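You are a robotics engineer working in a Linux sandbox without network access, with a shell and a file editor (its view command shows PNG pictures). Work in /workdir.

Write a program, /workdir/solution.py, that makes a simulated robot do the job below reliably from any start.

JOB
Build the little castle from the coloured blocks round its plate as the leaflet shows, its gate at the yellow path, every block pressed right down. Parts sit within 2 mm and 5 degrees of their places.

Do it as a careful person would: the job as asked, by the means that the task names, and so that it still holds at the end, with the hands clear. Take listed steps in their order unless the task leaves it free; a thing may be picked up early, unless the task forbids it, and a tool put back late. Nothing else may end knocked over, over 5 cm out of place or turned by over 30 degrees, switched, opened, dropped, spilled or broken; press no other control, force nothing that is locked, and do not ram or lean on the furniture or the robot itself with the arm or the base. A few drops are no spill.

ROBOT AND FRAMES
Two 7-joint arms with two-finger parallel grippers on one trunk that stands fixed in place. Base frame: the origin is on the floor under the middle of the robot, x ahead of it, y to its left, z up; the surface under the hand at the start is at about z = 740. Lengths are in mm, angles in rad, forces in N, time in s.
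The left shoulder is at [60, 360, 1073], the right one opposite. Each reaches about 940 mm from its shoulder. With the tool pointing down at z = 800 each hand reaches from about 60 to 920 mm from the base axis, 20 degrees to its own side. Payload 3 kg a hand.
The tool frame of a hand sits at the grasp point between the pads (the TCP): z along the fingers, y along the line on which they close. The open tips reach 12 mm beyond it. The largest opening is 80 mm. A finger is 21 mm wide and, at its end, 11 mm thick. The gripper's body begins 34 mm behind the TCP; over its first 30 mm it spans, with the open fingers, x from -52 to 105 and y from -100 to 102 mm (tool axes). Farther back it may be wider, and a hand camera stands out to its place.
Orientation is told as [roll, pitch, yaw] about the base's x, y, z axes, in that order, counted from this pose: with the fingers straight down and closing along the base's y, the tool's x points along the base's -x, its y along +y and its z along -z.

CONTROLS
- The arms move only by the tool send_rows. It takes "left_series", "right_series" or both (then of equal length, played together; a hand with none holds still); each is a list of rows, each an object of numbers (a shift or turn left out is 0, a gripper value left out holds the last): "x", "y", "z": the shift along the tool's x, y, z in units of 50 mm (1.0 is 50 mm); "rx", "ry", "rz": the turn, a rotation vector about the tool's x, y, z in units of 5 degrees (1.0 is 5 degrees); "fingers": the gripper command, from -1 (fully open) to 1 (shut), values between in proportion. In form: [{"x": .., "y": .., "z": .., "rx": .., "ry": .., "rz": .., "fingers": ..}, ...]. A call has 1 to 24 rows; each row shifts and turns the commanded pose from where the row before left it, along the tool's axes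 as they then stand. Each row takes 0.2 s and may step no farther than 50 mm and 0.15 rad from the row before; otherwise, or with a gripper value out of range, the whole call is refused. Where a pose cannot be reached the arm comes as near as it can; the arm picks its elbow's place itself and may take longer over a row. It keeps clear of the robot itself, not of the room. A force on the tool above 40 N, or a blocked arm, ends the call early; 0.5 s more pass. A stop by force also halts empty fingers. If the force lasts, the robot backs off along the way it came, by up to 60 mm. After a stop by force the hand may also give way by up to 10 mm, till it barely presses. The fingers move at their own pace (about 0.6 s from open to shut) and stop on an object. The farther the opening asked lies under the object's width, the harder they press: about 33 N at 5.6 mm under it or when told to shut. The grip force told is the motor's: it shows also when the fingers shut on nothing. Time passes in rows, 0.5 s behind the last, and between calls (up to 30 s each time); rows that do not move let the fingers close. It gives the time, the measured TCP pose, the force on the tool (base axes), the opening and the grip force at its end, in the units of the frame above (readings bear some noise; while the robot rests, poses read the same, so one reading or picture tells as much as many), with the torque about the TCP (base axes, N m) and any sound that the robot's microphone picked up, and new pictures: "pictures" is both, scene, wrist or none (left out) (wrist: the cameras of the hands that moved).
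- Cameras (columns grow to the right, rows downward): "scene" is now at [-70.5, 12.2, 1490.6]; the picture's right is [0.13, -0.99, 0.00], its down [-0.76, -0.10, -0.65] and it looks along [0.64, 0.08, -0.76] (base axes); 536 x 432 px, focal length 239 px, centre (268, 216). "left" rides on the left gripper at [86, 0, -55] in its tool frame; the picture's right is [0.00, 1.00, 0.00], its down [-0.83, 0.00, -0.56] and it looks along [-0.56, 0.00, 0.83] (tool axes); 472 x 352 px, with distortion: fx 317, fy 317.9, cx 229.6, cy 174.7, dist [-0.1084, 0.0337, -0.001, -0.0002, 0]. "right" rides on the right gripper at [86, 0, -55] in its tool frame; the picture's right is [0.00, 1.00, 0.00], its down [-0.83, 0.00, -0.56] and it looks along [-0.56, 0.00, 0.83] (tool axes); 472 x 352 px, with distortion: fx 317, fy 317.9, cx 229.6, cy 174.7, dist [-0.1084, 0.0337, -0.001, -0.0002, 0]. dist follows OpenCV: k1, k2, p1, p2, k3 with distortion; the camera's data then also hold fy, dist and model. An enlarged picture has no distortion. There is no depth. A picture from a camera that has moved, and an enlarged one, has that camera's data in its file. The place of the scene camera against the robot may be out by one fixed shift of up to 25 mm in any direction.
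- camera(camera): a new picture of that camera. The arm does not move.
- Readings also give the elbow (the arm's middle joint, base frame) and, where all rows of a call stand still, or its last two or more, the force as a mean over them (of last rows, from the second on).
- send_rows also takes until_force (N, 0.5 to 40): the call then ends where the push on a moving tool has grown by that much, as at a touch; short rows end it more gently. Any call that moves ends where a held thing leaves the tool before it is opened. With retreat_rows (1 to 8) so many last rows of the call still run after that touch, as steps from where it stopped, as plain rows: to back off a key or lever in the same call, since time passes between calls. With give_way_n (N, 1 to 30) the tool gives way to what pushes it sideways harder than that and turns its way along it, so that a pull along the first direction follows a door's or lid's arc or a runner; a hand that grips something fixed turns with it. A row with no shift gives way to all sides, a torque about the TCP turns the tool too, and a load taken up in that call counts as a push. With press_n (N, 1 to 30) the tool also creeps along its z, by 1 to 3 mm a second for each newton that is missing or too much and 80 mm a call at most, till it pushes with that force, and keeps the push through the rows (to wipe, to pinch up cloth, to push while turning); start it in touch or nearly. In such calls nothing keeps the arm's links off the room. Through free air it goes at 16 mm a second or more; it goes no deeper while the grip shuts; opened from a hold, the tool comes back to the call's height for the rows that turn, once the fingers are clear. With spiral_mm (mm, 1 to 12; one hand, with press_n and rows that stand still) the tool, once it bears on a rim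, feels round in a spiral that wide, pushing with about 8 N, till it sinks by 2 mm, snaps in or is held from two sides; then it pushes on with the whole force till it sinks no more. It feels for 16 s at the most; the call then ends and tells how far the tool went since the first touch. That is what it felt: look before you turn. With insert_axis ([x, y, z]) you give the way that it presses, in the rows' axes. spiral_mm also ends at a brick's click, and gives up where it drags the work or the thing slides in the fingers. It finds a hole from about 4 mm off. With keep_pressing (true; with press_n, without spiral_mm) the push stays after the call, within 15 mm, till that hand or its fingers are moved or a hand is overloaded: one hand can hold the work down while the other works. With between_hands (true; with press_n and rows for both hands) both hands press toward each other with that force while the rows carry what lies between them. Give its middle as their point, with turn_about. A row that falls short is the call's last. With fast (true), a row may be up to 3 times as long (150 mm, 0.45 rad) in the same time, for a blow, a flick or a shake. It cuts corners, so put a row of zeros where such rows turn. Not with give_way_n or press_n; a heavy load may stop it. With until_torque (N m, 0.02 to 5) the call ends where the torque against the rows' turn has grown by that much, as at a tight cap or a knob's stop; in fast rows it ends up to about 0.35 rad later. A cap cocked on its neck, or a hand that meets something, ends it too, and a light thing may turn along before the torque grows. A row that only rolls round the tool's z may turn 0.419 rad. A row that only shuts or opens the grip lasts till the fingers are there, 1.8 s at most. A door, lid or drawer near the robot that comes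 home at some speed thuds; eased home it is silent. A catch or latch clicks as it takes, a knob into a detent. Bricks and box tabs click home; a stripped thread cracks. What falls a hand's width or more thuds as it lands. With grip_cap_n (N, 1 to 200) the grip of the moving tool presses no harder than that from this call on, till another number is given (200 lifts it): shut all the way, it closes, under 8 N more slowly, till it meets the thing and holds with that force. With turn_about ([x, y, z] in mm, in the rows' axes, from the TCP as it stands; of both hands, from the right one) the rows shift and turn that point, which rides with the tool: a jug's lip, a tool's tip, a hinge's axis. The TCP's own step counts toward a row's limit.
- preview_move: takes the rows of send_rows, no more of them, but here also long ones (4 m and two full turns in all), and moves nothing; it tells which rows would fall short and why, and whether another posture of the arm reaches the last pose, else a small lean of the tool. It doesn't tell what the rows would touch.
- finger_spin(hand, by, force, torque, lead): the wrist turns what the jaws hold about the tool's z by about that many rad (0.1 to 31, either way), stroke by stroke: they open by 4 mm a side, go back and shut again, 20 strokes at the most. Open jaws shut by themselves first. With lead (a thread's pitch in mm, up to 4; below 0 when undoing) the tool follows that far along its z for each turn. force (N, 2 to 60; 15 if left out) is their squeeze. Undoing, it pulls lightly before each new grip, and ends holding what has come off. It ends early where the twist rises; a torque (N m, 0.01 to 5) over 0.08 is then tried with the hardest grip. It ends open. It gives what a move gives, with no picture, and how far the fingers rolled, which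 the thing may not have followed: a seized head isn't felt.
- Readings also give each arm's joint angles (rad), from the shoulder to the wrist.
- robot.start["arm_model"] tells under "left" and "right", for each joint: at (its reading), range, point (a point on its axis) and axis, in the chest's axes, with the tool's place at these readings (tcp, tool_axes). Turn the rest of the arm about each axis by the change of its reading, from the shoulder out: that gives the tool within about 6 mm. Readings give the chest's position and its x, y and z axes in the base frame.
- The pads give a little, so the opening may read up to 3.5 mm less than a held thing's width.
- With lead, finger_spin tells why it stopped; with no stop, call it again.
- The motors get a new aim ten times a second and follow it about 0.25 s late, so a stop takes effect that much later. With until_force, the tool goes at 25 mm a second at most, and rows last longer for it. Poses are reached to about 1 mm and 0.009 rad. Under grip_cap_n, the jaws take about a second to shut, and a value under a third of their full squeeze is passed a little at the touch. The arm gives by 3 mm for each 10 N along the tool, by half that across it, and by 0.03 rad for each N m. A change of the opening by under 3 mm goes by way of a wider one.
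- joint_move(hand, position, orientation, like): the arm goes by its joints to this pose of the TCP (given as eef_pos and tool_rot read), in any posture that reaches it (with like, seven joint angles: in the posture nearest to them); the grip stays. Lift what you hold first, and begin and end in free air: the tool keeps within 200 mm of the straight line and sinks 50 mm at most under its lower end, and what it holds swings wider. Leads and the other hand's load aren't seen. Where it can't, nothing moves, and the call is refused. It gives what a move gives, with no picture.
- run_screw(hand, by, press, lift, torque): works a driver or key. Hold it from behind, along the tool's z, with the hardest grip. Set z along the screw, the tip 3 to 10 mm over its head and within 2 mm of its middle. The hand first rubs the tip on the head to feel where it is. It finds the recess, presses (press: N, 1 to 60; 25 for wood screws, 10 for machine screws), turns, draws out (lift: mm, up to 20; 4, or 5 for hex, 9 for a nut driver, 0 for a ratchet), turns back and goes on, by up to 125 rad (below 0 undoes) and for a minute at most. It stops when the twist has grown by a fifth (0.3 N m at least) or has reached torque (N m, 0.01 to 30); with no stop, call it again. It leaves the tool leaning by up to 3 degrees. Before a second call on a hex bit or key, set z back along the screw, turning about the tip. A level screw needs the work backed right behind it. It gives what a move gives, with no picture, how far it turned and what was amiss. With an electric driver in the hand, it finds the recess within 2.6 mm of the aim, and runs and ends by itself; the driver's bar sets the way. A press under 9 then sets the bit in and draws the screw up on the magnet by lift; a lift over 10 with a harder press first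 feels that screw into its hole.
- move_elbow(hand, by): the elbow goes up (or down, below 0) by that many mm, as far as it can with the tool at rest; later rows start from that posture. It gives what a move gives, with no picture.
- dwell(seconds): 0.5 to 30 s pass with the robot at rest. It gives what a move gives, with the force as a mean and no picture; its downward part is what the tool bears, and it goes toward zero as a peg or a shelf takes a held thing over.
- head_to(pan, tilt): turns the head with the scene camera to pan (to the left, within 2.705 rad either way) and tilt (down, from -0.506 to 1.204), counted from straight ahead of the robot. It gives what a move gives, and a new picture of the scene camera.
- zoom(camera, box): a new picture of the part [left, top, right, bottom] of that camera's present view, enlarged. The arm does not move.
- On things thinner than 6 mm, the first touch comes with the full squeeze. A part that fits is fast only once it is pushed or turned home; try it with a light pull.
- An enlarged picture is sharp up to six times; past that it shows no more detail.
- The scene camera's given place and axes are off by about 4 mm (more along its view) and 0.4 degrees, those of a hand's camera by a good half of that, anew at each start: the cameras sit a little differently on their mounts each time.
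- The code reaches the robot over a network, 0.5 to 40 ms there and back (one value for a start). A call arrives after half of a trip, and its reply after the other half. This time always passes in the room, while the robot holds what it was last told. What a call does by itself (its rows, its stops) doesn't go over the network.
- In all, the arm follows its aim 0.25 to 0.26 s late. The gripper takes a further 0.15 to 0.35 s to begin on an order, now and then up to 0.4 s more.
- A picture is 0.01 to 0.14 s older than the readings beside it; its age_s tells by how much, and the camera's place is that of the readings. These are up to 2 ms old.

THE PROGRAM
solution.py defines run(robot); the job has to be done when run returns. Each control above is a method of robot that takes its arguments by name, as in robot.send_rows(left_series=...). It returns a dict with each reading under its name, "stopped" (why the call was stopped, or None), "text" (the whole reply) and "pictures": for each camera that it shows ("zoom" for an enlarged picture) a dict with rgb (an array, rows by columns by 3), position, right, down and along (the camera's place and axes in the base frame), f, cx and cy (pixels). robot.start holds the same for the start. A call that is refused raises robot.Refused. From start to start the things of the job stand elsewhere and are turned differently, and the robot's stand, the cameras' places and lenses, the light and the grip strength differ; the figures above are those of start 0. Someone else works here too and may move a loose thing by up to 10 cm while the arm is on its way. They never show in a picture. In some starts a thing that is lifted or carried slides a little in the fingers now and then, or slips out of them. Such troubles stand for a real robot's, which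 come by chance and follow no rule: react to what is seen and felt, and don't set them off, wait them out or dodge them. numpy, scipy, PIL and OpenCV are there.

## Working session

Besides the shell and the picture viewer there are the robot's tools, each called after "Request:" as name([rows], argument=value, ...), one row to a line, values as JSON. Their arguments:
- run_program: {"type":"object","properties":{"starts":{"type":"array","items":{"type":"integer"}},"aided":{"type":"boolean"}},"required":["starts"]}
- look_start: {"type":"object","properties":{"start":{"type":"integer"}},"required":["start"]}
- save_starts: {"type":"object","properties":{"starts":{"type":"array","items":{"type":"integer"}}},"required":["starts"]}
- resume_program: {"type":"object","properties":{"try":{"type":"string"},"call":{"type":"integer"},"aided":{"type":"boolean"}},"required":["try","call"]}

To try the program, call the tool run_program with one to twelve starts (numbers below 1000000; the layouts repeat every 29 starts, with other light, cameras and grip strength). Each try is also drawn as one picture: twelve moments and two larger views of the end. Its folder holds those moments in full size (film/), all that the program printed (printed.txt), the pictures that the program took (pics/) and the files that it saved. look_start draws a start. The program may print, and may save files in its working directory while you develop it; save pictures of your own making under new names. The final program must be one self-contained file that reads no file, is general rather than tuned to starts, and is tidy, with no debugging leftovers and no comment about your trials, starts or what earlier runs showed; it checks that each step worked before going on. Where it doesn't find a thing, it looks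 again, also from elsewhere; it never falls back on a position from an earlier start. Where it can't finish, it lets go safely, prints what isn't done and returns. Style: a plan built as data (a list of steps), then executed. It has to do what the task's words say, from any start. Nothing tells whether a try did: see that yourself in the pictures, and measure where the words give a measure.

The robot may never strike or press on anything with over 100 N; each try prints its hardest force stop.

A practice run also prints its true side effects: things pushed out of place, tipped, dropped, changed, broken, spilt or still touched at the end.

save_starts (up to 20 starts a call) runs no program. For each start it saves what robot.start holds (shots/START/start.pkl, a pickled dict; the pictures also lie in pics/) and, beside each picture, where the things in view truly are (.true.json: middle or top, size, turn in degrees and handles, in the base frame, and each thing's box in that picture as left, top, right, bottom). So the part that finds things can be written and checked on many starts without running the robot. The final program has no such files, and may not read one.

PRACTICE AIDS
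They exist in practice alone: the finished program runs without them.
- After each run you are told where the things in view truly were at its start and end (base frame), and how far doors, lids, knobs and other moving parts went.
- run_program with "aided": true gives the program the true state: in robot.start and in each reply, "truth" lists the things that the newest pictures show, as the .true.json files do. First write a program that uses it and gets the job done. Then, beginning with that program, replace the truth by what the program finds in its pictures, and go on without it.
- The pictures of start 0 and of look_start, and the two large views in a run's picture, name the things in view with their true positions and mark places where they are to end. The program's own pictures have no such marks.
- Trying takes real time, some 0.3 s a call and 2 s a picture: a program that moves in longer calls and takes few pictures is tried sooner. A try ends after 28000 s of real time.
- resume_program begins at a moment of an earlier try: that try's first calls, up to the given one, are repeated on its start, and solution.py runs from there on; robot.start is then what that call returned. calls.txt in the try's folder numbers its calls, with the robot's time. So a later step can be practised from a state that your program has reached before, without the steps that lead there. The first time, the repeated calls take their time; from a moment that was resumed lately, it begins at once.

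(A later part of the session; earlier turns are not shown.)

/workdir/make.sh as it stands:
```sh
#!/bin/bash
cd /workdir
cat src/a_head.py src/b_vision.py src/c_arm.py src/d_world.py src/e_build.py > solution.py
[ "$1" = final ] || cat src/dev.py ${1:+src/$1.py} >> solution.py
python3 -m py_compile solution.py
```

```bash
cd /workdir; cat src/dev.py; ls tmp
```

```text
# ======== DEV HARNESS ========
import pickle, time, traceback, sys
np.set_printoptions(precision=2, suppress=True, linewidth=200)
LOG = []
import builtins
TXT = []
def print(*a, **k):
    line = " ".join(map(str, a)); TXT.append(line)
    if line.startswith(("DONE", "Traceback", "The", "SUMMARY")): builtins.print(line)

class Recorder:
    def __init__(self, robot):
        self._r = robot; self.start = robot.start; self.Refused = robot.Refused; self.n = 0; self.seen = []; self.truth = robot.start.get("truth"); self.last = robot.start
        LOG.append(("start", {}, robot.start))
    def __getattr__(self, name):
        f = getattr(self._r, name)
        def call(**kw):
            self.n += 1
            try:
                r = f(**kw)
            except self.Refused as e:
                print("   #%d %s REFUSED %s" % (self.n, name, e)); LOG.append((name, kw, str(e))); raise
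            LOG.append((name, kw, r))
            if r.get("truth"): self.truth = r["truth"]; self.seen += [t for t in r["truth"] if t not in self.seen]
            if name == "joint_move": print("   #%d joint_move %s -> %s %s" % (self.n, kw["hand"], r[kw["hand"] + "_joint angles"], r["stopped"]))
            if name == "move_elbow": print("   #%d move_elbow %s %s -> %s %s" % (self.n, kw["hand"], self.last[kw["hand"] + "_joint angles"], r[kw["hand"] + "_joint angles"], r["stopped"]))
            if name == "preview_move" and "fall short" in r["text"]: print("   #%d preview: %s" % (self.n, r["text"][:400]))
            if name == "send_rows":
                self.last = r
                h = "left" if "left_series" in kw else "right"
                odd = r["stopped"] or "out of reach" in r["text"] or "sound" in r["text"].lower() or "heard" in r["text"].lower()
                opts = {k: v for k, v in kw.items() if not k.endswith("_series")}
                if odd or opts or VERBOSE:
                    print("   #%d t=%.1f %s %d rows %s -> %s %s F=%s gap %.1f elbow z %.0f | %s" % (self.n, r["t"], h, len(kw[h + "_series"]), opts or "", np.array(r[h + "_eef_pos"]), np.round(r[h + "_tool_rot"], 3).tolist(), np.array(r[h + "_force"]), r[h + "_finger_gap"], r[h + "_elbow"][2], (r["stopped"] or "").replace("the force on the tool changed by as much as was asked; the commanded pose now lies on the row's line, as far along as the tool got", "touch")))
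                    extra = [l for l in r["text"].split("\n") if not l.startswith(("t:", "left_", "right_", "chest", "head"))]
                    extra = [l for l in extra if "joints allow" not in l and l != r["stopped"]]
                    if odd and extra: print("      text:", " / ".join(extra)[:400])
            return r
        return call
VERBOSE = False
REC = None

def bs(b):
    return "%s%d c=%s yaw %.1f%s" % (COLOURS[b.colour], b.studs, b.centre().round(1), np.degrees(heading(b.pose)), "" if b.pose[2, 2] > 0.999 else " tilt %.0f z=%s" % (np.degrees(np.arccos(b.pose[2, 2])), b.pose[:3, 2]))

def vs_truth(b):
    t = REC.truth
    if not t: return ""
    things = t["things"] if isinstance(t, dict) else t
    things = [x for x in things if "centre" in x]
    if not things: return ""
    x = min(things, key=lambda x: np.linalg.norm(np.array(x["centre"]) - b.centre()))
    per = 90 if b.studs == 1 else 180
    return " | truth %s d=%s dyaw %.1f tilt %s" % (x["name"][:5], (b.centre() - x["centre"]).round(1), (np.degrees(heading(b.pose)) - x.get("yaw", 0) + per / 2) % per - per / 2, x.get("tilt"))

def hook(owner, name, after=None, before=None):
    g = globals()
    f = g[name] if owner is None else getattr(owner, name)
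    def w(*a, **k):
        t0 = time.process_time()
        if before: before(*a, **k)
        try:
            r = f(*a, **k)
        except Mishap as e:
            print("  !! #%d %s: %s" % (REC.n, name, e))
            if name == "confirm": print("      why:", np.round(_old["m"], 3))
            raise
        if after: after(r, time.process_time() - t0, *a, **k)
        return r
    if owner is None: g[name] = w
    else: setattr(owner, name, w)

def _cal(r, dt, albums, plate):
    print("calibrate %.1fs views %s plate %s yaw %.2f (rough %s %.1f)" % (dt, [len(a) for a in albums], r[0][:3, 3], np.degrees(heading(r[0])), plate[:3, 3], np.degrees(heading(plate))))
    for m in r[1]:
        d = inverse(NOMINAL_MOUNT) @ m; print("   mount", d[:3, 3], np.degrees(turn_vector(d[:3, :3])))
hook(None, "calibrate", _cal)
def _sur(r, dt, site):
    print("#%d survey %.1fs: %d loose, leaflet %s yaw %.1f" % (REC.n, dt, len(site.loose), site.leaflet[:3, 3], np.degrees(heading(site.leaflet))))
    for b in site.loose:
        if not site.built or not b.standing(): print("     ", bs(b))
def _sur2(r, dt, site):
    _sur(r, dt, site)
    for t in REC.seen:
        if "stud" in t["name"] and not any(np.linalg.norm(b.centre() - t["centre"]) < 4 and b.pose[2, 2] > 0.99 for b in site.loose + site.built): print("      TRUE ODD", t)
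hook(Site, "survey", _sur2, lambda site: REC.seen.clear())
_old = {}
hook(None, "match", lambda r, *a: _old.update(m=r))
hook(None, "unexplained", lambda r, *a: _old.update(u=r))
hook(Site, "confirm", lambda r, dt, site, b, p: print("  #%d confirm %s moved %s%s" % (REC.n, bs(b), (b.centre() - _old["c"]).round(1), " fill %.2f spill %.2f" % _old["m"][1:3] + vs_truth(b))), lambda site, b, p: _old.update(c=b.centre()))
def ms(m):
    return "%s %s grasp %s lean %.0f/%.0f open %.0f -> %s" % (m.arm.name, bs(m.block), m.grasp[:3, 3], np.degrees(lean_of(m.block.pose @ m.grasp)), np.degrees(lean_of(m.goal @ m.grasp)), m.opening, bs(m.block.at(m.goal)))
hook(None, "seating_move", lambda m, dt, *a: print(" #%d move %.1fs FINAL %s" % (REC.n, dt, m and ms(m))))
hook(None, "relay", lambda m, dt, site, b, *a: print(" #%d RELAY%s %.1fs %s" % (REC.n, " blocker" if a else "", dt, ms(m) if m else "None " + bs(b))))
hook(None, "blockers", lambda r, dt, site, b: print(" #%d blockers %.1fs %s" % (REC.n, dt, [bs(b) for b in r[:4]])))
hook(None, "way_out", lambda r, dt, site, b: print(" #%d DRAG %.1fs %s %s" % (REC.n, dt, bs(b), r and (r[0], r[1].name, round(lean_of(r[2]), 2)))))
hook(Arm, "escape", None, lambda arm: print(" #%d ESCAPE %s %s" % (REC.n, arm.name, arm.joints)))
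def _ml(r, dt, arm):
    d = arm.load.pose @ inverse(_old["l"])
    print("  #%d load %s shift %s pitch %.1f%s" % (REC.n, r, d[:3, 3], np.degrees(turn_vector(d[:3, :3])[1]), vs_truth(arm.load.at(arm.tool @ arm.load.pose))))
hook(None, "measure_load", _ml, lambda arm: _old.update(l=arm.load.pose))
hook(None, "fill", None, lambda site, slot: print("== #%d t=%.0f" % (REC.n, REC.last["t"]), slot))
_feels = []
hook(Arm, "feel", lambda r, dt, arm, *a: _feels.append(arm.tool[2, 3]))
hook(None, "tamp", lambda r, dt, site: print("  #%d tamp %s" % (REC.n, np.round(np.array(_feels) - site.built[-1].pose[2, 3] - HEIGHT - FINGER_REACH, 1))), lambda site: _feels.clear())
for _n in ("pick", "press_on", "put_down"): hook(None, _n)
hook(Site, "doubtful", lambda r, dt, *a: r and print("   doubtful:", [bs(b) for b in r]))
hook(None, "spot_stray", lambda r, dt, g, c, *a: print("   #%d spot %s %.1fs %s" % (REC.n, COLOURS[c], dt, r)))
hook(None, "fit_stray", lambda r, dt, c, sizes, pt, pics, *a: print("   #%d stray %.1fs %d views %s" % (REC.n, dt, len(pics), r and bs(r) + vs_truth(r))))
def _lg(arm, *a):
    if arm.load is not None: print("  #%d release %s" % (REC.n, bs(arm.load.at(arm.tool @ arm.load.pose))))
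hook(None, "let_go", None, _lg)

_run = run
def run(robot):
    global REC
    REC = Recorder(robot)
    t0 = time.time()
    try:
        _run(REC)
    except Exception:
        print(traceback.format_exc())
    print("SUMMARY mishaps %d, not done %d" % (sum(l.startswith("Step") for l in TXT), sum(l.startswith("Not") for l in TXT)))
    print("DONE calls %d sim %.0f s real %.0f s cpu %.0f s" % (REC.n, REC.last["t"], time.time() - t0, time.process_time()))
    if type(robot).__name__ != "Offline":
        open("dev.txt", "w").write("\n".join(TXT) + "\n")
        def strip(r):
            return r if isinstance(r, str) else {**r, "pictures": {k: {a: b for a, b in v.items() if a != "rgb"} for k, v in (r.get("pictures") or {}).items()}}
        pickle.dump([(n, kw, strip(r)) for n, kw, r in LOG], open("log.pkl", "wb"))
H.pkl
cand0.pkl
cand1.pkl
cast.npy
cast.py
cast2.npy
cast2.py
col.py
e1.py
e2.py
e3.py
e4.py
ed.py
edge.py
fit1.py
fit2.py
fit3.py
fk.py
geo.py
held21.pkl
hist.py
hist2.py
leaf.py
m.png
m2.png
mkheld.py
mos.py
off.py
p1.txt
p2.txt
pix.pkl
plan.py
plan2.py
plan3.py
plate0.pkl
q1.txt
q2.txt
s20.py
show.sh
slips.py
snap0.pkl
snap10.pkl
snap11.pkl
snap12.pkl
snap3.pkl
snap4.pkl
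snap5.pkl
snap8.pkl
src_v1
src_v2
src_v3
src_v4
src_v5
src_v6
t1.py
t10.py
t11.py
t12.py
t13.py
t14.py
t15.py
t16.py
t17.py
t18.py
t19.py
t2.py
t20.py
t21.py
t22.py
t23.py
t24.py
t25.py
t26.py
t27.py
t28.py
t29.py
t3.py
t30.py
t4.py
t40.py
t41.py
t42.py
t43.py
t44.py
t45.py
t46.py
t47.py
t5.py
t6.py
t7.py
t8.py
t9.py
v.txt
wb2.pkl
wb2.py
wb2_old.pkl
wb3.py
wb4.py
wb5.py
wb6.py
wb7.pkl
wb7.py
wb8.py
wb9.py
```

```bash
cd /workdir; ./make.sh; cat tmp/off.py; cat tmp/show.sh; cat tmp/mos.py; ls runs | tail -30; cat runs/038_start336/printed.txt; cat runs/038_start333/printed.txt
```

```text
"""offline helpers: load a run's log"""
import sys, pickle, glob, time; sys.path.insert(0,'/workdir')
import solution as S
from solution import *
from PIL import Image
class FakeArm: pass
def load(run):
    d=glob.glob(f'/workdir/runs/{run}' if isinstance(run,str) else f'/workdir/runs/{run:03d}_*')[0]
    log=pickle.load(open(d+'/log.pkl','rb'))
    files={}
    for f in sorted(glob.glob(d+'/pics/*.png'),key=lambda f:int(f.split('/')[-1].split('_')[0])): files.setdefault(f.split('_')[-1][:-4],[]).append(f)
    for name,kw,r in log:
        if isinstance(r,str): continue
        for k,v in r['pictures'].items():
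            v['file']=files[k].pop(0); v['rgb']=np.array(Image.open(v['file']).convert('RGB'))
    gains={k:white_balance(v) for k,v in log[0][2]['pictures'].items()}
    for name,kw,r in log:
        if not isinstance(r,str):
            for k,v in r['pictures'].items(): v['gains']=gains[k]
    return log
def shots(log, mounts=None):
    """[(n, name, data, tool, gap, truth)]"""
    out=[]; last=log[0][2]
    for n,(name,kw,r) in enumerate(log):
        if isinstance(r,str): continue
        if 'left_eef_pos' in r and name!='preview_move': last=r
        if name=='camera' and kw['camera']!='scene':
            h=kw['camera']
            out.append((n,h,r['pictures'][h],frame(last[h+'_eef_pos'],pointing_down(*last[h+'_tool_rot'])),last[h+'_finger_gap'],r.get('truth')))
    return out
def pic(s, mounts):
    a=FakeArm(); a.tool=s[3]; a.gap=s[4]; a.mount=mounts[s[1]]
    p=Picture(s[2],s[2].get('gains',(1,1,1)),a); p.n=s[0]; p.hand=s[1]; p.truth=s[5]; p.gap=s[4]
    return p
def calib(log):
    sh=shots(log); nom={'left':NOMINAL_MOUNT,'right':NOMINAL_MOUNT}
    p0=pic(sh[0],nom)
    sc=[r for nm,kw,r in log if nm=='head_to'][-1]
    rough=spot_plate(Picture(sc['pictures']['scene'],sc['pictures']['scene']['gains']),(200,-700),(950,700))
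    pl=spot_plate(p0,rough[:2,3]-260,rough[:2,3]+260)
    al=[[pic(s,nom) for s in sh[1:9] if s[1]==h] for h in ('left','right')]
    pl,m=S.calibrate.__closure__[2].cell_contents(al,pl) if False else raw('calibrate')(al,pl)
    return pl,dict(zip(('left','right'),m))
def raw(name):
    f=getattr(S,name)
    while getattr(f,'__closure__',None):
        c=[x.cell_contents for x in f.__closure__ if callable(x.cell_contents) and getattr(x.cell_contents,'__name__','')==name]
        if not c: break
        f=c[0]
    return f
PAL=np.array([(150,120,90),(200,200,200),(255,0,0),(0,200,0),(0,0,255),(255,255,0),(0,0,0)],np.uint8)
def draw(p, blocks=(), scale=1, labels=False):
    im=PAL[p.labels] if labels else p.rgb.clip(0,255).astype(np.uint8)
    im=cv2.resize(im,None,fx=scale,fy=scale,interpolation=cv2.INTER_NEAREST if labels else cv2.INTER_CUBIC)
    for b in blocks:
        sh,pose=(b.shape,b.pose) if hasattr(b,'shape') else b
        _,px,_=p.outline(sh,inverse(p.camera)@pose)
        for u,v in (px+0.5)*scale:
            if 0<=u<im.shape[1] and 0<=v<im.shape[0]: cv2.circle(im,(int(u),int(v)),1 if scale>1 else 0,(255,0,255),-1)
    cv2.putText(im,str(getattr(p,'n','')),(4,16),0,0.6,(255,255,255),2)
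    return im
def mosaic(ims, cols, path='/workdir/tmp/m.png'):
    h=max(i.shape[0] for i in ims); w=max(i.shape[1] for i in ims)
    rows=-(-len(ims)//cols); out=np.zeros((rows*h,cols*w,3),np.uint8)
    for k,i in enumerate(ims): out[k//cols*h:k//cols*h+i.shape[0],k%cols*w:k%cols*w+i.shape[1]]=i
    Image.fromarray(out).save(path)
import json
def files(run):
    """shots from the picture files alone (camera's own pose)"""
    out=[]
    for f in sorted(glob.glob(f'/workdir/runs/{run}/pics/*.png')):
        n,h=f.split('/')[-1][:-4].split('_')
        if int(n)==0 or h not in('left','right'): continue
        d=json.load(open(f[:-3]+'json')); d['rgb']=np.array(Image.open(f).convert('RGB'))
        R=np.c_[d['right'],d['down'],d['along']]; u,_,vt=np.linalg.svd(R)
        out.append((int(n),h,d,frame(d['position'],u@vt)@inverse(NOMINAL_MOUNT),80,None))
    return out
def calib_files(sh, xy):
    nom={'left':NOMINAL_MOUNT,'right':NOMINAL_MOUNT}
    al=[[pic(s,nom) for s in sh[1:9] if s[1]==h] for h in ('left','right')]
    pl,m=raw('calibrate')(al,level(*xy,749,0))
    return pl,dict(zip(('left','right'),m))
PLATES={0:(488,40),3:(488,-160),4:(588,-60),11:(588,-60),15:(588,-10),19:(588,-110)}
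import builtins; print=builtins.print
#!/bin/bash
# show.sh run [from-pattern] : condensed log
grep -v "^   #[0-9]* t=.*rows {'until\|joint_move\|move_elbow\|mount\|^      [a-z]*[0-9] c=.*yaw [-0-9.]*$\|load True shift\|^  !!" /workdir/runs/$1/dev.txt | sed "s/'name': //; s/-stud castle block//; s/'size': \[[^]]*\], //; s/the commanded pose is now the measured one//" | cut -c1-${2:-210}
import sys, json, glob
from PIL import Image, ImageDraw
run=sys.argv[1]; lo,hi=int(sys.argv[2]),int(sys.argv[3])
fs=[f for f in sorted(glob.glob(f'/workdir/runs/{run}/pics/*.png'),key=lambda f:int(f.split('/')[-1].split('_')[0])) if lo<=int(f.split('/')[-1].split('_')[0])<=hi]
cols=4; W,H=400,300
out=Image.new('RGB',(cols*W,-(-len(fs)//cols)*H))
for k,f in enumerate(fs):
    im=Image.open(f).convert('RGB').resize((W,H)); d=json.load(open(f[:-3]+'json'))
    ImageDraw.Draw(im).text((4,4),f.split('/')[-1]+' '+str([round(x) for x in d['position']]),fill=(255,255,255))
    out.paste(im,(k%cols*W,k//cols*H))
out.save('/workdir/tmp/m.png')
034_start643
034_start644
034_start645
034_start646
034_start647
034_start648
034_start649
034_start650
034_start651
035_start646
036_start646
037_start20
037_start21
037_start22
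037_start23
037_start24
037_start25
037_start26
037_start27
037_start28
038_start106
038_start20
038_start304
038_start333
038_start336
038_start380
038_start417
038_start447
038_start479
038_start591
Step 8, yellow 2-stud block: the block, or something near it, is not where it was.
Step 9, red 1-stud block: the block does not sit right down in its place.
Step 9, red 1-stud block: no such block is to be seen.
Step 9, red 1-stud block: no such block is to be seen.
Step 9, red 1-stud block: no such block is to be seen.
Step 9, red 1-stud block: no such block is to be seen.
Step 9, red 1-stud block: no such block is to be seen.
Step 9, red 1-stud block: no such block is to be seen.
Step 9, red 1-stud block: no such block is to be seen.
Step 9, red 1-stud block: no such block is to be seen.
Step 9, red 1-stud block: no such block is to be seen.
Not done: step 9, red 1-stud block.
Step 8, yellow 2-stud block: the block does not go onto its studs.
Step 8, yellow 2-stud block: the block came down on something.
```

Request:
run_program(starts=[336,333], aided=true)

```text
start 336: the program ran to its end; ended at 1118 s after 580 calls; force stops 0; side effects: none; picture: runs/039_start336/film.png
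truly, at the start (base frame, mm): three-stud castle block middle [781.0, 179.0, 769.0], turned -57.0 degrees; three-stud castle block middle [781.0, -436.0, 769.0], turned 116.0 degrees; three-stud castle block middle [612.0, -276.0, 769.0], turned -87.0 degrees; three-stud castle block middle [674.0, 318.0, 769.0], turned 34.0 degrees; two-stud castle block middle [491.0, -327.0, 769.0], turned -62.0 degrees; two-stud castle block middle [707.0, 66.0, 769.0], turned -102.0 degrees; one-stud castle block middle [566.0, 130.0, 769.0], turned -45.0 degrees; one-stud castle block middle [726.0, -186.0, 769.0], turned 121.0 degrees; two-stud castle block middle [689.0, 200.0, 769.0], turned -93.0 degrees; two-stud castle block middle [523.0, -433.0, 769.0], turned 81.0 degrees; four-stud castle block middle [798.0, -276.0, 769.0], turned -77.0 degrees; two-stud castle block middle [627.0, 135.0, 769.0], turned -85.0 degrees; two-stud castle block middle [721.0, -43.0, 769.0], turned -88.0 degrees; one-stud castle block middle [700.0, -263.0, 769.0], turned -81.0 degrees; one-stud castle block middle [514.0, 286.0, 769.0], turned -92.0 degrees; two-stud castle block middle [899.0, 266.0, 769.0], turned -114.0 degrees
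truly, at the end (base frame, mm): three-stud castle block middle [616.0, -175.0, 778.0], turned -180.0 degrees; three-stud castle block middle [551.0, -142.0, 778.0], turned -90.0 degrees; three-stud castle block middle [551.0, 23.0, 778.0], turned 90.0 degrees; two-stud castle block middle [567.0, -175.0, 818.0], turned 0.0 degrees; two-stud castle block middle [567.0, 56.0, 818.0], turned 0.0 degrees; one-stud castle block middle [649.0, -175.0, 818.0], turned 90.0 degrees; two-stud castle block middle [551.0, 6.0, 818.0], turned -90.0 degrees; two-stud castle block middle [551.0, -126.0, 818.0], turned 90.0 degrees; four-stud castle block middle [551.0, -60.0, 858.0], turned 90.0 degrees; two-stud castle block middle [551.0, 39.0, 858.0], turned 90.0 degrees; two-stud castle block middle [551.0, -159.0, 858.0], turned -90.0 degrees; one-stud castle block middle [551.0, -175.0, 898.0], turned -90.0 degrees; one-stud castle block middle [550.0, 56.0, 898.0], turned -90.0 degrees; two-stud castle block middle [551.0, -60.0, 898.0], turned 90.0 degrees; one-stud castle block middle [550.0, 55.0, 938.0], turned -90.0 degrees
SUMMARY mishaps 1, not done 0
DONE calls 580 sim 1117 s real 1408 s cpu 135 s

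start 333: the program ran to its end; ended at 1034 s after 558 calls; force stops 0; side effects: none; picture: runs/039_start333/film.png
truly, at the start (base frame, mm): three-stud castle block middle [739.0, 121.0, 769.0], turned -127.0 degrees; three-stud castle block middle [658.0, -521.0, 769.0], turned -12.0 degrees; three-stud castle block middle [549.0, -366.0, 769.0], turned 85.0 degrees; three-stud castle block middle [590.0, 302.0, 769.0], turned -7.0 degrees; two-stud castle block middle [488.0, -307.0, 769.0], turned -81.0 degrees; two-stud castle block middle [794.0, -45.0, 769.0], turned -101.0 degrees; one-stud castle block middle [453.0, 103.0, 769.0], turned -85.0 degrees; one-stud castle block middle [813.0, -143.0, 769.0], turned -95.0 degrees; two-stud castle block middle [627.0, 75.0, 769.0], turned -127.0 degrees; two-stud castle block middle [459.0, -501.0, 769.0], turned -35.0 degrees; four-stud castle block middle [758.0, -316.0, 769.0], turned -98.0 degrees; two-stud castle block middle [594.0, 176.0, 769.0], turned -90.0 degrees; two-stud castle block middle [705.0, -79.0, 769.0], turned -67.0 degrees; one-stud castle block middle [661.0, -236.0, 769.0], turned -53.0 degrees; one-stud castle block middle [431.0, 172.0, 769.0], turned -80.0 degrees; two-stud castle block middle [689.0, 323.0, 769.0], turned -100.0 degrees
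truly, at the end (base frame, mm): three-stud castle block middle [566.0, 6.0, 778.0], turned 180.0 degrees; three-stud castle block middle [566.0, -225.0, 778.0], turned 0.0 degrees; three-stud castle block middle [501.0, -192.0, 778.0], turned -90.0 degrees; three-stud castle block middle [501.0, -27.0, 778.0], turned -90.0 degrees; two-stud castle block middle [517.0, -225.0, 818.0], turned 180.0 degrees; two-stud castle block middle [501.0, -110.0, 898.0], turned -90.0 degrees; one-stud castle block middle [599.0, 6.0, 818.0], turned 0.0 degrees; one-stud castle block middle [599.0, -225.0, 818.0], turned -90.0 degrees; two-stud castle block middle [501.0, -44.0, 818.0], turned -90.0 degrees; two-stud castle block middle [501.0, -176.0, 818.0], turned -90.0 degrees; four-stud castle block middle [501.0, -110.0, 858.0], turned -90.0 degrees; two-stud castle block middle [501.0, -11.0, 858.0], turned -90.0 degrees; two-stud castle block middle [501.0, -209.0, 858.0], turned -90.0 degrees; one-stud castle block middle [501.0, -225.0, 898.0], turned 180.0 degrees; one-stud castle block middle [501.0, 6.0, 898.0], turned -90.0 degrees; two-stud castle block middle [517.0, 6.0, 818.0], turned -180.0 degrees
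SUMMARY mishaps 1, not done 0
DONE calls 558 sim 1033 s real 1252 s cpu 98 s
```

```bash
cd /workdir; head -5 runs/039_start336/dev.txt; grep -n "calibrate\|mount" runs/039_start336/dev.txt; awk '/step=7/,0' runs/039_start336/dev.txt | grep -v "joint_move\|move_elbow" | cut -c1-220
```

```text
== #0 t=0 Slot(step=2, colour=4, studs=3, column=0, row=1, course=0, runs='back')
   #4 joint_move left -> [-0.424, -0.874, -0.007, 2.815, -0.007, 1.201, -0.426] None
   #6 joint_move right -> [-0.417, -0.873, -0.014, 2.813, -0.01, 1.201, -0.422] None
   #17 move_elbow left [0.061, 0.62, 0.728, 1.653, -0.651, 1.155, -0.953] -> [0.316, 0.527, 0.403, 1.669, -0.447, 1.08, -1.063] None
   #23 joint_move left -> [-0.436, -0.876, 0.007, 2.817, 0.003, 1.199, -0.436] None
7:calibrate 0.8s views [4, 4] plate [588.42 -60.02 749.22] yaw -0.02 (rough [586. -60. 749.] 0.0)
8:   mount [ 2.7  -1.02  5.88] [-0.19  0.07 -0.02]
9:   mount [ 1.78 -1.14  0.62] [-0.34 -0.02  0.19]
== #417 t=820 Slot(step=7, colour=4, studs=2, column=0, row=0, course=2, runs='across')
 #419 move 1.2s FINAL left blue2 c=[596.3 218.9 769. ] yaw -179.4 grasp [ 0.  0. 36.] lean 0/0 open 56 -> blue2 c=[551.2  39.  858.2] yaw 90.0
  #421 confirm blue2 c=[596.3 219.  769. ] yaw -179.8 moved [-0.  0.  0.] fill 1.00 spill 0.00 | truth two-s d=[ 0.3 -0.   0. ] dyaw 0.2 tilt 0
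   #423 t=832.8 left 10 rows {'until_force': 6} -> [595.5 219.3 775.2] [0.009, -0.005, 0.005] F=[-0.2  0.3  0.2] gap 55.8 elbow z 1294 | 
  #428 load True shift [0.78 0.   0.15] pitch -0.3 | truth two-s d=[-0.2  0.1  0.3] dyaw 0.5 tilt 0
   #430 t=845.1 left 8 rows {'until_force': 6} -> [550.1  42.5 889. ] [0.003, 0.01, -1.569] F=[-0.2 -0.6  0. ] gap 32.1 elbow z 1333 | 
   #434 t=852.0 left 23 rows {'until_force': 16.0} -> [550.9  38.9 864.7] [0.002, 0.007, -1.569] F=[0.1 0.7 0.6] gap 32.1 elbow z 1320 | stopped in row 18 (left hand): touch
  #434 release blue2 c=[550.9  38.9 858.3] yaw 90.1
   #438 t=860.0 left 19 rows {'until_force': 22.0} -> [551.6  21.7 898.8] [0.0, 0.007, -1.567] F=[0.3 0.9 0.2] gap 0.0 elbow z 1329 | stopped in row 17 (left hand): touch
   #441 t=865.9 left 19 rows {'until_force': 22.0} -> [550.9  55.6 898.9] [0.0, -0.002, -1.576] F=[-0.8  0.4  1.3] gap 0.0 elbow z 1338 | stopped in row 16 (left hand): touch
  #443 tamp [-0.4 -0.3]
== #443 t=868 Slot(step=7, colour=4, studs=2, column=6, row=0, course=2, runs='across')
 #445 move 1.1s FINAL right blue2 c=[722.1 -43.4 769. ] yaw 92.3 grasp [ 0.  0. 36.] lean 0/0 open 56 -> blue2 c=[ 551.2 -159.   858.2] yaw 90.0
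  #448 confirm blue2 c=[721.5 -41.7 769. ] yaw 92.4 moved [-0.6  1.8  0. ] fill 1.00 spill 0.00 | truth two-s d=[0.5 1.3 0. ] dyaw 0.4 tilt 0
   #450 t=883.9 right 10 rows {'until_force': 6} -> [722.7 -44.1 776.8] [-0.002, 0.002, 1.611] F=[-0.3  0.3  0.2] gap 56.0 elbow z 1175 | 
  #456 load True shift [-0.59  0.    3.74] pitch -0.5 | truth two-s d=[-0.1  1.6 -3.9] dyaw -0.1 tilt 0
   #458 t=895.5 right 8 rows {'until_force': 6} -> [ 552.4 -166.4  894.7] [-0.002, 0.009, 1.569] F=[-0.3  0.7 -0.5] gap 32.4 elbow z 1360 | 
   #462 t=903.3 right 23 rows {'until_force': 16.0} -> [ 550.8 -160.1  865.5] [0.0, 0.009, 1.569] F=[-2.8  2.8  1.8] gap 32.4 elbow z 1349 | stopped in row 22 (right hand): touch
  #462 release blue2 c=[ 550.8 -157.1  854.2] yaw 89.9
   #466 t=911.0 right 19 rows {'until_force': 22.0} -> [ 551.6 -177.3  899. ] [0.0, 0.0, 1.569] F=[-0.3 -0.2  0.6] gap 0.0 elbow z 1362 | stopped in row 17 (right hand): touch
   #469 t=916.9 right 19 rows {'until_force': 22.0} -> [ 551.4 -142.5  898.9] [-0.002, 0.0, 1.569] F=[-1.  -0.1  1. ] gap 0.0 elbow z 1361 | stopped in row 16 (right hand): touch
  #471 tamp [-0.2 -0.3]
== #471 t=919 Slot(step=8, colour=5, studs=1, column=0, row=0, course=3, runs='across')
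 #473 move 1.2s FINAL left yellow1 c=[514.1 285.8 769. ] yaw 89.5 grasp [ 0.  0. 36.] lean 0/0 open 56 -> yellow1 c=[551.3  55.5 898.2] yaw 90.0
  #475 confirm yellow1 c=[514.3 285.6 769. ] yaw 88.1 moved [ 0.2 -0.2  0. ] fill 1.00 spill 0.00 | truth one-s d=[ 0.3 -0.4  0. ] dyaw 0.1 tilt 0
   #478 t=933.1 left 10 rows {'until_force': 6} -> [514.8 285.7 775.8] [0.0, 0.0, -1.607] F=[-0.3 -0.1 -0.1] gap 55.9 elbow z 1329 | 
  #482 load True shift [ 0.9   0.   -0.48] pitch -0.5 | truth one-s d=[-0.   0.1  0.3] dyaw -0.1 tilt 1
   #484 t=942.5 left 8 rows {'until_force': 6} -> [550.3  53.5 929.9] [0.009, 0.006, -1.571] F=[ 0.2  0.1 -0.2] gap 32.2 elbow z 1353 | 
   #486 t=948.0 left 23 rows {'until_force': 16.0} -> [550.6  54.9 904.5] [0.0, 0.005, -1.573] F=[-1.6 -0.3  1.4] gap 32.2 elbow z 1346 | stopped in row 20 (left hand): touch
  #486 release yellow1 c=[550.6  55.8 898.2] yaw 89.9
   #490 t=955.7 left 19 rows {'until_force': 22.0} -> [551.8  55.6 938.7] [0.0, 0.003, -1.573] F=[-1.1  0.4  2.1] gap 0.4 elbow z 1356 | stopped in row 17 (left hand): touch
  #492 tamp [-0.5]
== #492 t=958 Slot(step=8, colour=5, studs=2, column=3, row=0, course=3, runs='across')
 #492 move 0.0s FINAL None
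 #493 RELAY 3.3s left yellow2 c=[900.8 266.7 769. ] yaw 66.2 grasp [ 0.    9.34 35.23] lean 23/23 open 80 -> yellow2 c=[795.1 280.  769. ] yaw 0.0
  #496 confirm yellow2 c=[900.3 266.1 769. ] yaw 65.9 moved [-0.5 -0.6  0. ] fill 1.00 spill 0.00 | truth two-s d=[1.3 0.1 0. ] dyaw -0.1 tilt 0
   #499 t=970.9 left 10 rows {'until_force': 6} -> [892. 271. 776.] [0.0, -0.395, -0.416] F=[ 0.1 -0.3  0.5] gap 80.2 elbow z 1106 | 
  #503 load True shift [ 0.66  0.   -0.53] pitch 0.9 | truth two-s d=[-0.1 -0.6  0.2] dyaw -0.1 tilt 0
   #505 t=984.4 left 24 rows {'until_force': 4} -> [795.1 288.6 775.7] [-0.002, -0.414, -1.571] F=[0.6 0.7 1.1] gap 65.3 elbow z 1156 | stopped in row 18 (left hand): touch
  #505 release yellow2 c=[795.1 279.7 769.3] yaw -0.1
 #508 move 0.5s FINAL left yellow2 c=[795.1 280.  769. ] yaw 0.0 grasp [ 0.  0. 36.] lean 0/0 open 56 -> yellow2 c=[551.2 -60.  898.2] yaw -90.0
  #510 confirm yellow2 c=[795.4 278.4 769. ] yaw -0.5 moved [ 0.3 -1.6  0. ] fill 1.00 spill 0.00 | truth two-s d=[ 0.4 -0.6  0. ] dyaw -0.5 tilt 0
   #512 t=996.4 left 10 rows {'until_force': 6} -> [794.5 278.7 776.8] [0.004, -0.002, -0.007] F=[-0.5 -0.4  0.7] gap 56.3 elbow z 1175 | 
  #516 load True shift [ 0.89  0.   -0.81] pitch 0.3 | truth two-s d=[ 0.2 -0.2  1.1] dyaw 0.3 tilt 0
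   #518 t=1007.5 left 8 rows {'until_force': 6} -> [551.4 -61.2 928.3] [0.002, 0.003, -1.573] F=[-0.5  0.6  0.5] gap 32.3 elbow z 1314 | 
   #522 t=1014.4 left 23 rows {'until_force': 16.0} -> [551.8 -59.8 905.5] [-0.005, -0.005, -1.572] F=[-1.4  2.2  2. ] gap 32.3 elbow z 1307 | stopped in row 17 (left hand): touch
  #522 release yellow2 c=[551.8 -59.8 898.7] yaw -90.1
   #526 t=1023.1 left 19 rows {'until_force': 22.0} -> [551.4 -44.4 939. ] [0.002, -0.003, -1.564] F=[0.4 0.8 2. ] gap 0.1 elbow z 1326 | stopped in row 19 (left hand): touch
   #529 t=1029.5 left 19 rows {'until_force': 22.0} -> [551.8 -77.3 938.5] [0.005, 0.002, -1.573] F=[-0.1  0.5  1.1] gap 0.1 elbow z 1309 | stopped in row 19 (left hand): touch
  #531 tamp [-0.2 -0.7]
== #531 t=1031 Slot(step=8, colour=5, studs=1, column=7, row=0, course=3, runs='across')
 #533 move 0.6s FINAL right yellow1 c=[ 700.8 -262.9  769. ] yaw 99.4 grasp [ 0.  0. 36.] lean 0/0 open 56 -> yellow1 c=[ 551.2 -175.5  898.2] yaw 90.0
  #535 confirm yellow1 c=[ 700.1 -261.8  769. ] yaw 99.7 moved [-0.7  1.2  0. ] fill 1.00 spill 0.00 | truth one-s d=[0.1 1.2 0. ] dyaw 0.7 tilt 0
   #538 t=1046.0 right 10 rows {'until_force': 6} -> [ 701.4 -261.8  775.3] [0.005, 0.0, 1.742] F=[1.1 0.  0.7] gap 56.1 elbow z 1246 | 
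  #543 load True shift [ 0.53  0.   -0.53] pitch 0.1 | truth one-s d=[0.4 0.4 0.3] dyaw -0.8 tilt 0
   #545 t=1056.0 right 8 rows {'until_force': 6} -> [ 549.8 -172.2  929. ] [0.002, -0.002, 1.576] F=[-0.1  0.3  0.5] gap 32.0 elbow z 1376 | 
   #549 t=1063.1 right 23 rows {'until_force': 16.0} -> [ 551.  -175.4  904.3] [0.002, 0.0, 1.572] F=[-1.1 -0.3  0.4] gap 32.0 elbow z 1366 | stopped in row 19 (right hand): touch
  #549 release yellow1 c=[ 551.  -175.4  898.3] yaw 90.1
   #553 t=1071.2 right 19 rows {'until_force': 22.0} -> [ 552.6 -175.2  938.8] [0.003, 0.0, 1.572] F=[ 0.  -0.3  1.3] gap 0.0 elbow z 1375 | stopped in row 18 (right hand): touch
  #555 tamp [-0.4]
== #555 t=1074 Slot(step=9, colour=2, studs=1, column=0, row=0, course=4, runs='across')
 #556 move 0.9s FINAL right red1 c=[ 609.  -404.1  769. ] yaw 134.6 grasp [ 0.  0. 36.] lean 0/0 open 56 -> red1 c=[551.3  55.5 938.2] yaw 90.0
  #558 confirm red1 c=[ 609. -404.  769.] yaw 133.9 moved [-0.1  0.1  0. ] fill 1.00 spill 0.00 | truth three d=[  -7. -229.   -9.] dyaw 43.9 tilt 0
   #561 t=1081.7 right 10 rows {'until_force': 6} -> [ 608.8 -405.1  775.7] [0.0, -0.005, 0.765] F=[-0.3  0.6 -0.5] gap 56.4 elbow z 1301 | 
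  #566 load True shift [-0.1   0.   -0.77] pitch -0.2 | truth one-s d=[ -1.1   1.3 116.6] dyaw 0.2 tilt 0
   #568 t=1094.5 right 8 rows {'until_force': 6} -> [548.3  55.3 969.3] [0.002, -0.002, 0.004] F=[-0.4 -0.1  0.5] gap 32.2 elbow z 1333 | 
   #572 t=1102.2 right 23 rows {'until_force': 16.0} -> [549.8  56.  943.8] [-0.002, 0.0, -0.005] F=[-0.7  0.2  0.6] gap 32.2 elbow z 1324 | stopped in row 21 (right hand): touch
  #572 release red1 c=[551.   56.  938.1] yaw 89.7
   #576 t=1110.1 right 19 rows {'until_force': 22.0} -> [551.2  56.2 978.8] [0.004, -0.004, 0.002] F=[0.6 0.  3. ] gap 0.1 elbow z 1334 | stopped in row 18 (right hand): touch
  #578 tamp [-0.4]
SUMMARY mishaps 1, not done 0
DONE calls 580 sim 1117 s real 1408 s cpu 135 s
```

```bash
cd /workdir; ls runs/038_start336 | head; tail -n +545 runs/038_start336/calls.txt | head -60 | cut -c1-260; ls runs/038_start336/pics | sort -n | sed -n '75,110p' | tr '\n' ' '
```

```text
calls.txt
film
film.png
pics
printed.txt
solution.py
545 1058.5 s camera
546 1059.8 s send_rows
547 1062.0 s send_rows
548 1062.9 s send_rows
549 1063.8 s send_rows
550 1066.0 s send_rows
551 1067.2 s send_rows
552 1067.2 s camera
553 1068.6 s send_rows
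554 1070.7 s send_rows
555 1071.6 s send_rows
556 1074.1 s send_rows
557 1077.4 s send_rows
558 1078.7 s send_rows
559 1078.7 s camera
560 1080.4 s send_rows
561 1082.5 s send_rows
562 1083.4 s send_rows
563 1085.4 s send_rows
564 1086.5 s send_rows
565 1086.6 s camera
566 1088.0 s send_rows
567 1090.1 s send_rows
568 1091.0 s send_rows
569 1094.8 s send_rows
570 1095.9 s send_rows
571 1097.0 s send_rows
572 1098.6 s send_rows
573 1102.0 s send_rows
574 1103.0 s send_rows
575 1103.9 s send_rows
576 1104.5 s preview_move
577 1107.4 s send_rows
578 1107.4 s camera
579 1108.5 s send_rows
580 1109.4 s send_rows
581 1111.9 s send_rows
582 1113.6 s send_rows
583 1114.9 s send_rows
584 1116.9 s send_rows
585 1120.9 s send_rows
586 1120.9 s camera
587 1122.2 s send_rows
588 1124.4 s send_rows
589 1125.3 s send_rows
590 1128.4 s send_rows
591 1132.9 s send_rows
592 1135.4 s send_rows
593 1136.5 s send_rows
594 1137.9 s send_rows
595 1142.3 s send_rows
596 1143.4 s send_rows
597 1144.8 s send_rows
598 1149.5 s send_rows
599 1150.6 s joint_move
600 1153.6 s send_rows
601 1153.7 s camera
602 1155.3 s send_rows
603 1155.4 s camera
604 1157.7 s send_rows
279_left.json 279_left.png 288_left.json 288_left.png 306_right.json 306_right.png 315_right.json 315_right.png 333_left.json 333_left.png 341_left.json 341_left.png 361_right.json 361_right.png 371_right.json 371_right.png 391_right.json 391_right.png 398_right.json 398_right.png 407_right.json 407_right.png 415_right.json 415_right.png 433_left.json 433_left.png 441_left.json 441_left.png 460_right.json 460_right.png 469_right.json 469_right.png 489_left.json 489_left.png 495_left.json 495_left.png 
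```

```bash
cd /workdir; grep -n "calibrate\|mount" runs/039_start333/dev.txt; grep -n "load \|release\|^Step\|tamp\|!!" runs/039_start333/dev.txt | cut -c1-200;  grep -n "load \|^Step\|!!" runs/039_start336/dev.txt | cut -c1-200
```

```text
7:calibrate 0.8s views [4, 4] plate [ 538.27 -109.99  749.05] yaw 0.08 (rough [ 534. -108.  749.] 0.0)
8:   mount [-0.48 -1.21 -1.61] [-0.18  0.03 -0.04]
9:   mount [0.09 0.65 0.5 ] [-0.14 -0.04  0.06]
32:  #63 load True shift [0.   0.   0.03] pitch -0.0 | truth one-s d=[-0.3  0.1 -0.2] dyaw 0.4 tilt 0
34:  #65 release yellow1 c=[ 705.  -190.8  769.1] yaw 179.9
38:  #82 load True shift [0.43 0.   0.25] pitch 0.3 | truth three d=[ 0.7 -0.4 -0. ] dyaw -0.9 tilt 0
41:  #86 release blue3 c=[567.    5.6 777.7] yaw -0.4
44:  #95 tamp [-0.1 -0.2]
49:  #109 load True shift [ 0.1  0.  -0.2] pitch 0.3 | truth three d=[0.  0.4 0.2] dyaw 0.0 tilt 0
52:  #115 release blue3 c=[ 566.3 -225.6  778.1] yaw -179.8
55:  #124 tamp [-0.1 -0.1]
61:  #139 load True shift [0.25 0.   0.4 ] pitch -0.1 | truth three d=[-0.4  0.  -0.3] dyaw -0.0 tilt 0
64:  #145 release red3 c=[500.3 -27.  777.5] yaw 90.1
67:  #154 tamp [-0.1  0. ]
73:  #170 load True shift [-0.04  0.   -0.07] pitch 0.3 | truth three d=[-0.5 -0.3  0.1] dyaw 0.0 tilt 0
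76:  #174 release red3 c=[ 500.6 -192.7  778. ] yaw -90.0
79:  #183 tamp [-0.2 -0.1]
84:  #193 load True shift [ 0.06  0.   -0.55] pitch 0.7 | truth one-s d=[-0.2  0.4  1. ] dyaw 0.2 tilt 1
87:  #199 release green1 c=[600.2   5.6 818.7] yaw -179.9
89:  #205 tamp [0.]
94:  !! #214 pick: the fingers met something on their way down
95:Step 4, green 1-stud block: the fingers met something on their way down.
106:  #256 load True shift [0.36 0.   0.35] pitch -0.6 | truth one-s d=[ 0.2  0.6 -0.2] dyaw 0.2 tilt 0
109:  #262 release green1 c=[ 599.6 -225.3  817.5] yaw 90.1
111:  #268 tamp [-0.2]
117:  #280 load True shift [0.07 0.   0.35] pitch 0.3 | truth two-s d=[ 0.3  0.1 -0.2] dyaw -0.0 tilt 0
120:  #284 release yellow2 c=[517.4   5.8 817.4] yaw -0.1
123:  #293 tamp [ 0.  -0.3]
129:  #307 load True shift [0.16 0.   0.21] pitch -0.5 | truth two-s d=[-0.2  0.4 -0.4] dyaw -0.3 tilt 0
132:  #313 release yellow2 c=[ 517.  -225.8  817.9] yaw 0.1
135:  #322 tamp [-0.1 -0.2]
141:  #336 load True shift [-0.57  0.    0.82] pitch 1.1 | truth two-s d=[ 0.2 -0.6 -1. ] dyaw 0.2 tilt 0
144:  #340 release green2 c=[500.7 -44.5 816.7] yaw 90.1
147:  #349 tamp [-0.3 -0.3]
152:  #363 load True shift [0.11 0.   5.26] pitch -0.5 | truth two-s d=[-0.2  0.1  0.1] dyaw 0.2 tilt 1
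155:  #369 release green2 c=[ 500.6 -176.   817.7] yaw 89.9
158:  #378 tamp [-0.4 -0.1]
163:  #389 load True shift [0.34 0.   0.27] pitch 0.9 | truth four- d=[0.2 0.1 0. ] dyaw -0.2 tilt 0
166:  #395 release red4 c=[ 500.7 -109.9  857.3] yaw 90.0
169:  #404 tamp [-0.2 -0.4]
175:  #416 load True shift [0.02 0.   0.85] pitch -0.6 | truth two-s d=[-0.1  0.5 -0.4] dyaw -0.0 tilt 0
178:  #421 release blue2 c=[500.5 -10.8 857.3] yaw 90.1
181:  #430 tamp [ 0.  -0.3]
187:  #444 load True shift [0.3  0.   0.12] pitch -0.5 | truth two-s d=[ 0.3  0.  -0. ] dyaw 0.5 tilt 0
190:  #448 release blue2 c=[ 500.4 -209.1  857.5] yaw 90.0
193:  #457 tamp [-0.2 -0.3]
198:  #470 load True shift [-0.11  0.   -0.2 ] pitch -0.1 | truth one-s d=[0.5 0.  0.5] dyaw 0.5 tilt 0
201:  #476 release yellow1 c=[500.6   5.2 897.6] yaw 90.1
203:  #482 tamp [-0.4]
208:  #493 load True shift [ 0.28  0.   -0.32] pitch 0.3 | truth two-s d=[ 0.1 -0.8  0. ] dyaw 0.1 tilt 0
211:  #497 release yellow2 c=[ 501.2 -110.2  898.2] yaw 90.3
214:  #506 tamp [-0.1 -0.4]
219:  #518 load True shift [0.58 0.   1.65] pitch -0.2 | truth one-s d=[ 0.3 -0.4  0.3] dyaw 0.3 tilt 0
222:  #524 release yellow1 c=[ 501.  -225.5  897.7] yaw 89.9
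224:  #530 tamp [0.]
229:  #544 load True shift [ 0.2   0.   -0.05] pitch -0.2 | truth one-s d=[ -3.3  -0.2 114.1] dyaw 0.2 tilt 0
232:  #550 release red1 c=[501.    6.9 937.6] yaw -179.9
234:  #556 tamp [-0.1]
32:  #65 load True shift [ 0.12  0.   -0.33] pitch 0.4 | truth two-s d=[-0.4 -0.4  0.2] dyaw -0.2 tilt 0
38:  #82 load True shift [ 0.17  0.   -0.27] pitch 0.2 | truth two-s d=[0.  0.2 0.4] dyaw -0.8 tilt 0
44:  #98 load True shift [ 1.    0.   -1.03] pitch 0.2 | truth three d=[-0.8 -0.   1.2] dyaw -0.2 tilt 0
56:  #128 load True shift [ 0.25  0.   -0.56] pitch 0.1 | truth three d=[ 0.2 -0.1  0.9] dyaw 0.4 tilt 1
67:  #156 load True shift [-0.43  0.   -0.42] pitch 0.1 | truth three d=[0.1 0.5 1. ] dyaw -0.1 tilt 0
77:  !! #175 confirm: the block, or something near it, is not where it was
79:  !! #175 pick: the block, or something near it, is not where it was
80:Step 3, red 3-stud block: the block, or something near it, is not where it was.
89:  #216 load True shift [ 0.63  0.   -0.65] pitch 0.5 | truth three d=[ 0.1 -0.4  1. ] dyaw -0.7 tilt 0
100:  #242 load True shift [ 0.1   0.   -0.25] pitch -0.1 | truth one-s d=[0.1 0.4 0.3] dyaw -0.3 tilt 0
111:  #266 load True shift [ 0.58  0.   -0.39] pitch -0.3 | truth one-s d=[-0.3  0.4  1. ] dyaw 0.1 tilt 0
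121:  #288 load True shift [ 0.66  0.   -0.53] pitch 0.3 | truth two-s d=[-0.2  0.4  1. ] dyaw -0.4 tilt 1
133:  #313 load True shift [ 0.21  0.   -0.73] pitch 0.4 | truth two-s d=[-0.   0.2  0.9] dyaw -0.0 tilt 0
144:  #337 load True shift [-0.13  0.   -0.04] pitch -0.4 | truth two-s d=[-0.4  0.3  0.2] dyaw -0.1 tilt 0
155:  #363 load True shift [ 0.43  0.   -0.52] pitch 0.1 | truth two-s d=[-0.3 -0.1  0.1] dyaw -0.2 tilt 0
167:  #387 load True shift [0.7  0.   0.27] pitch 0.4 | truth four- d=[-0.5 -0.1 -0.5] dyaw 1.1 tilt 1
173:  #403 load True shift [-0.19  0.   -0.11] pitch 0.9 | truth four- d=[ 0.2  0.5 -0.2] dyaw 0.1 tilt 0
184:  #428 load True shift [0.78 0.   0.15] pitch -0.3 | truth two-s d=[-0.2  0.1  0.3] dyaw 0.5 tilt 0
195:  #456 load True shift [-0.59  0.    3.74] pitch -0.5 | truth two-s d=[-0.1  1.6 -3.9] dyaw -0.1 tilt 0
206:  #482 load True shift [ 0.9   0.   -0.48] pitch -0.5 | truth one-s d=[-0.   0.1  0.3] dyaw -0.1 tilt 1
217:  #503 load True shift [ 0.66  0.   -0.53] pitch 0.9 | truth two-s d=[-0.1 -0.6  0.2] dyaw -0.1 tilt 0
223:  #516 load True shift [ 0.89  0.   -0.81] pitch 0.3 | truth two-s d=[ 0.2 -0.2  1.1] dyaw 0.3 tilt 0
234:  #543 load True shift [ 0.53  0.   -0.53] pitch 0.1 | truth one-s d=[0.4 0.4 0.3] dyaw -0.8 tilt 0
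244:  #566 load True shift [-0.1   0.   -0.77] pitch -0.2 | truth one-s d=[ -1.1   1.3 116.6] dyaw 0.2 tilt 0
```

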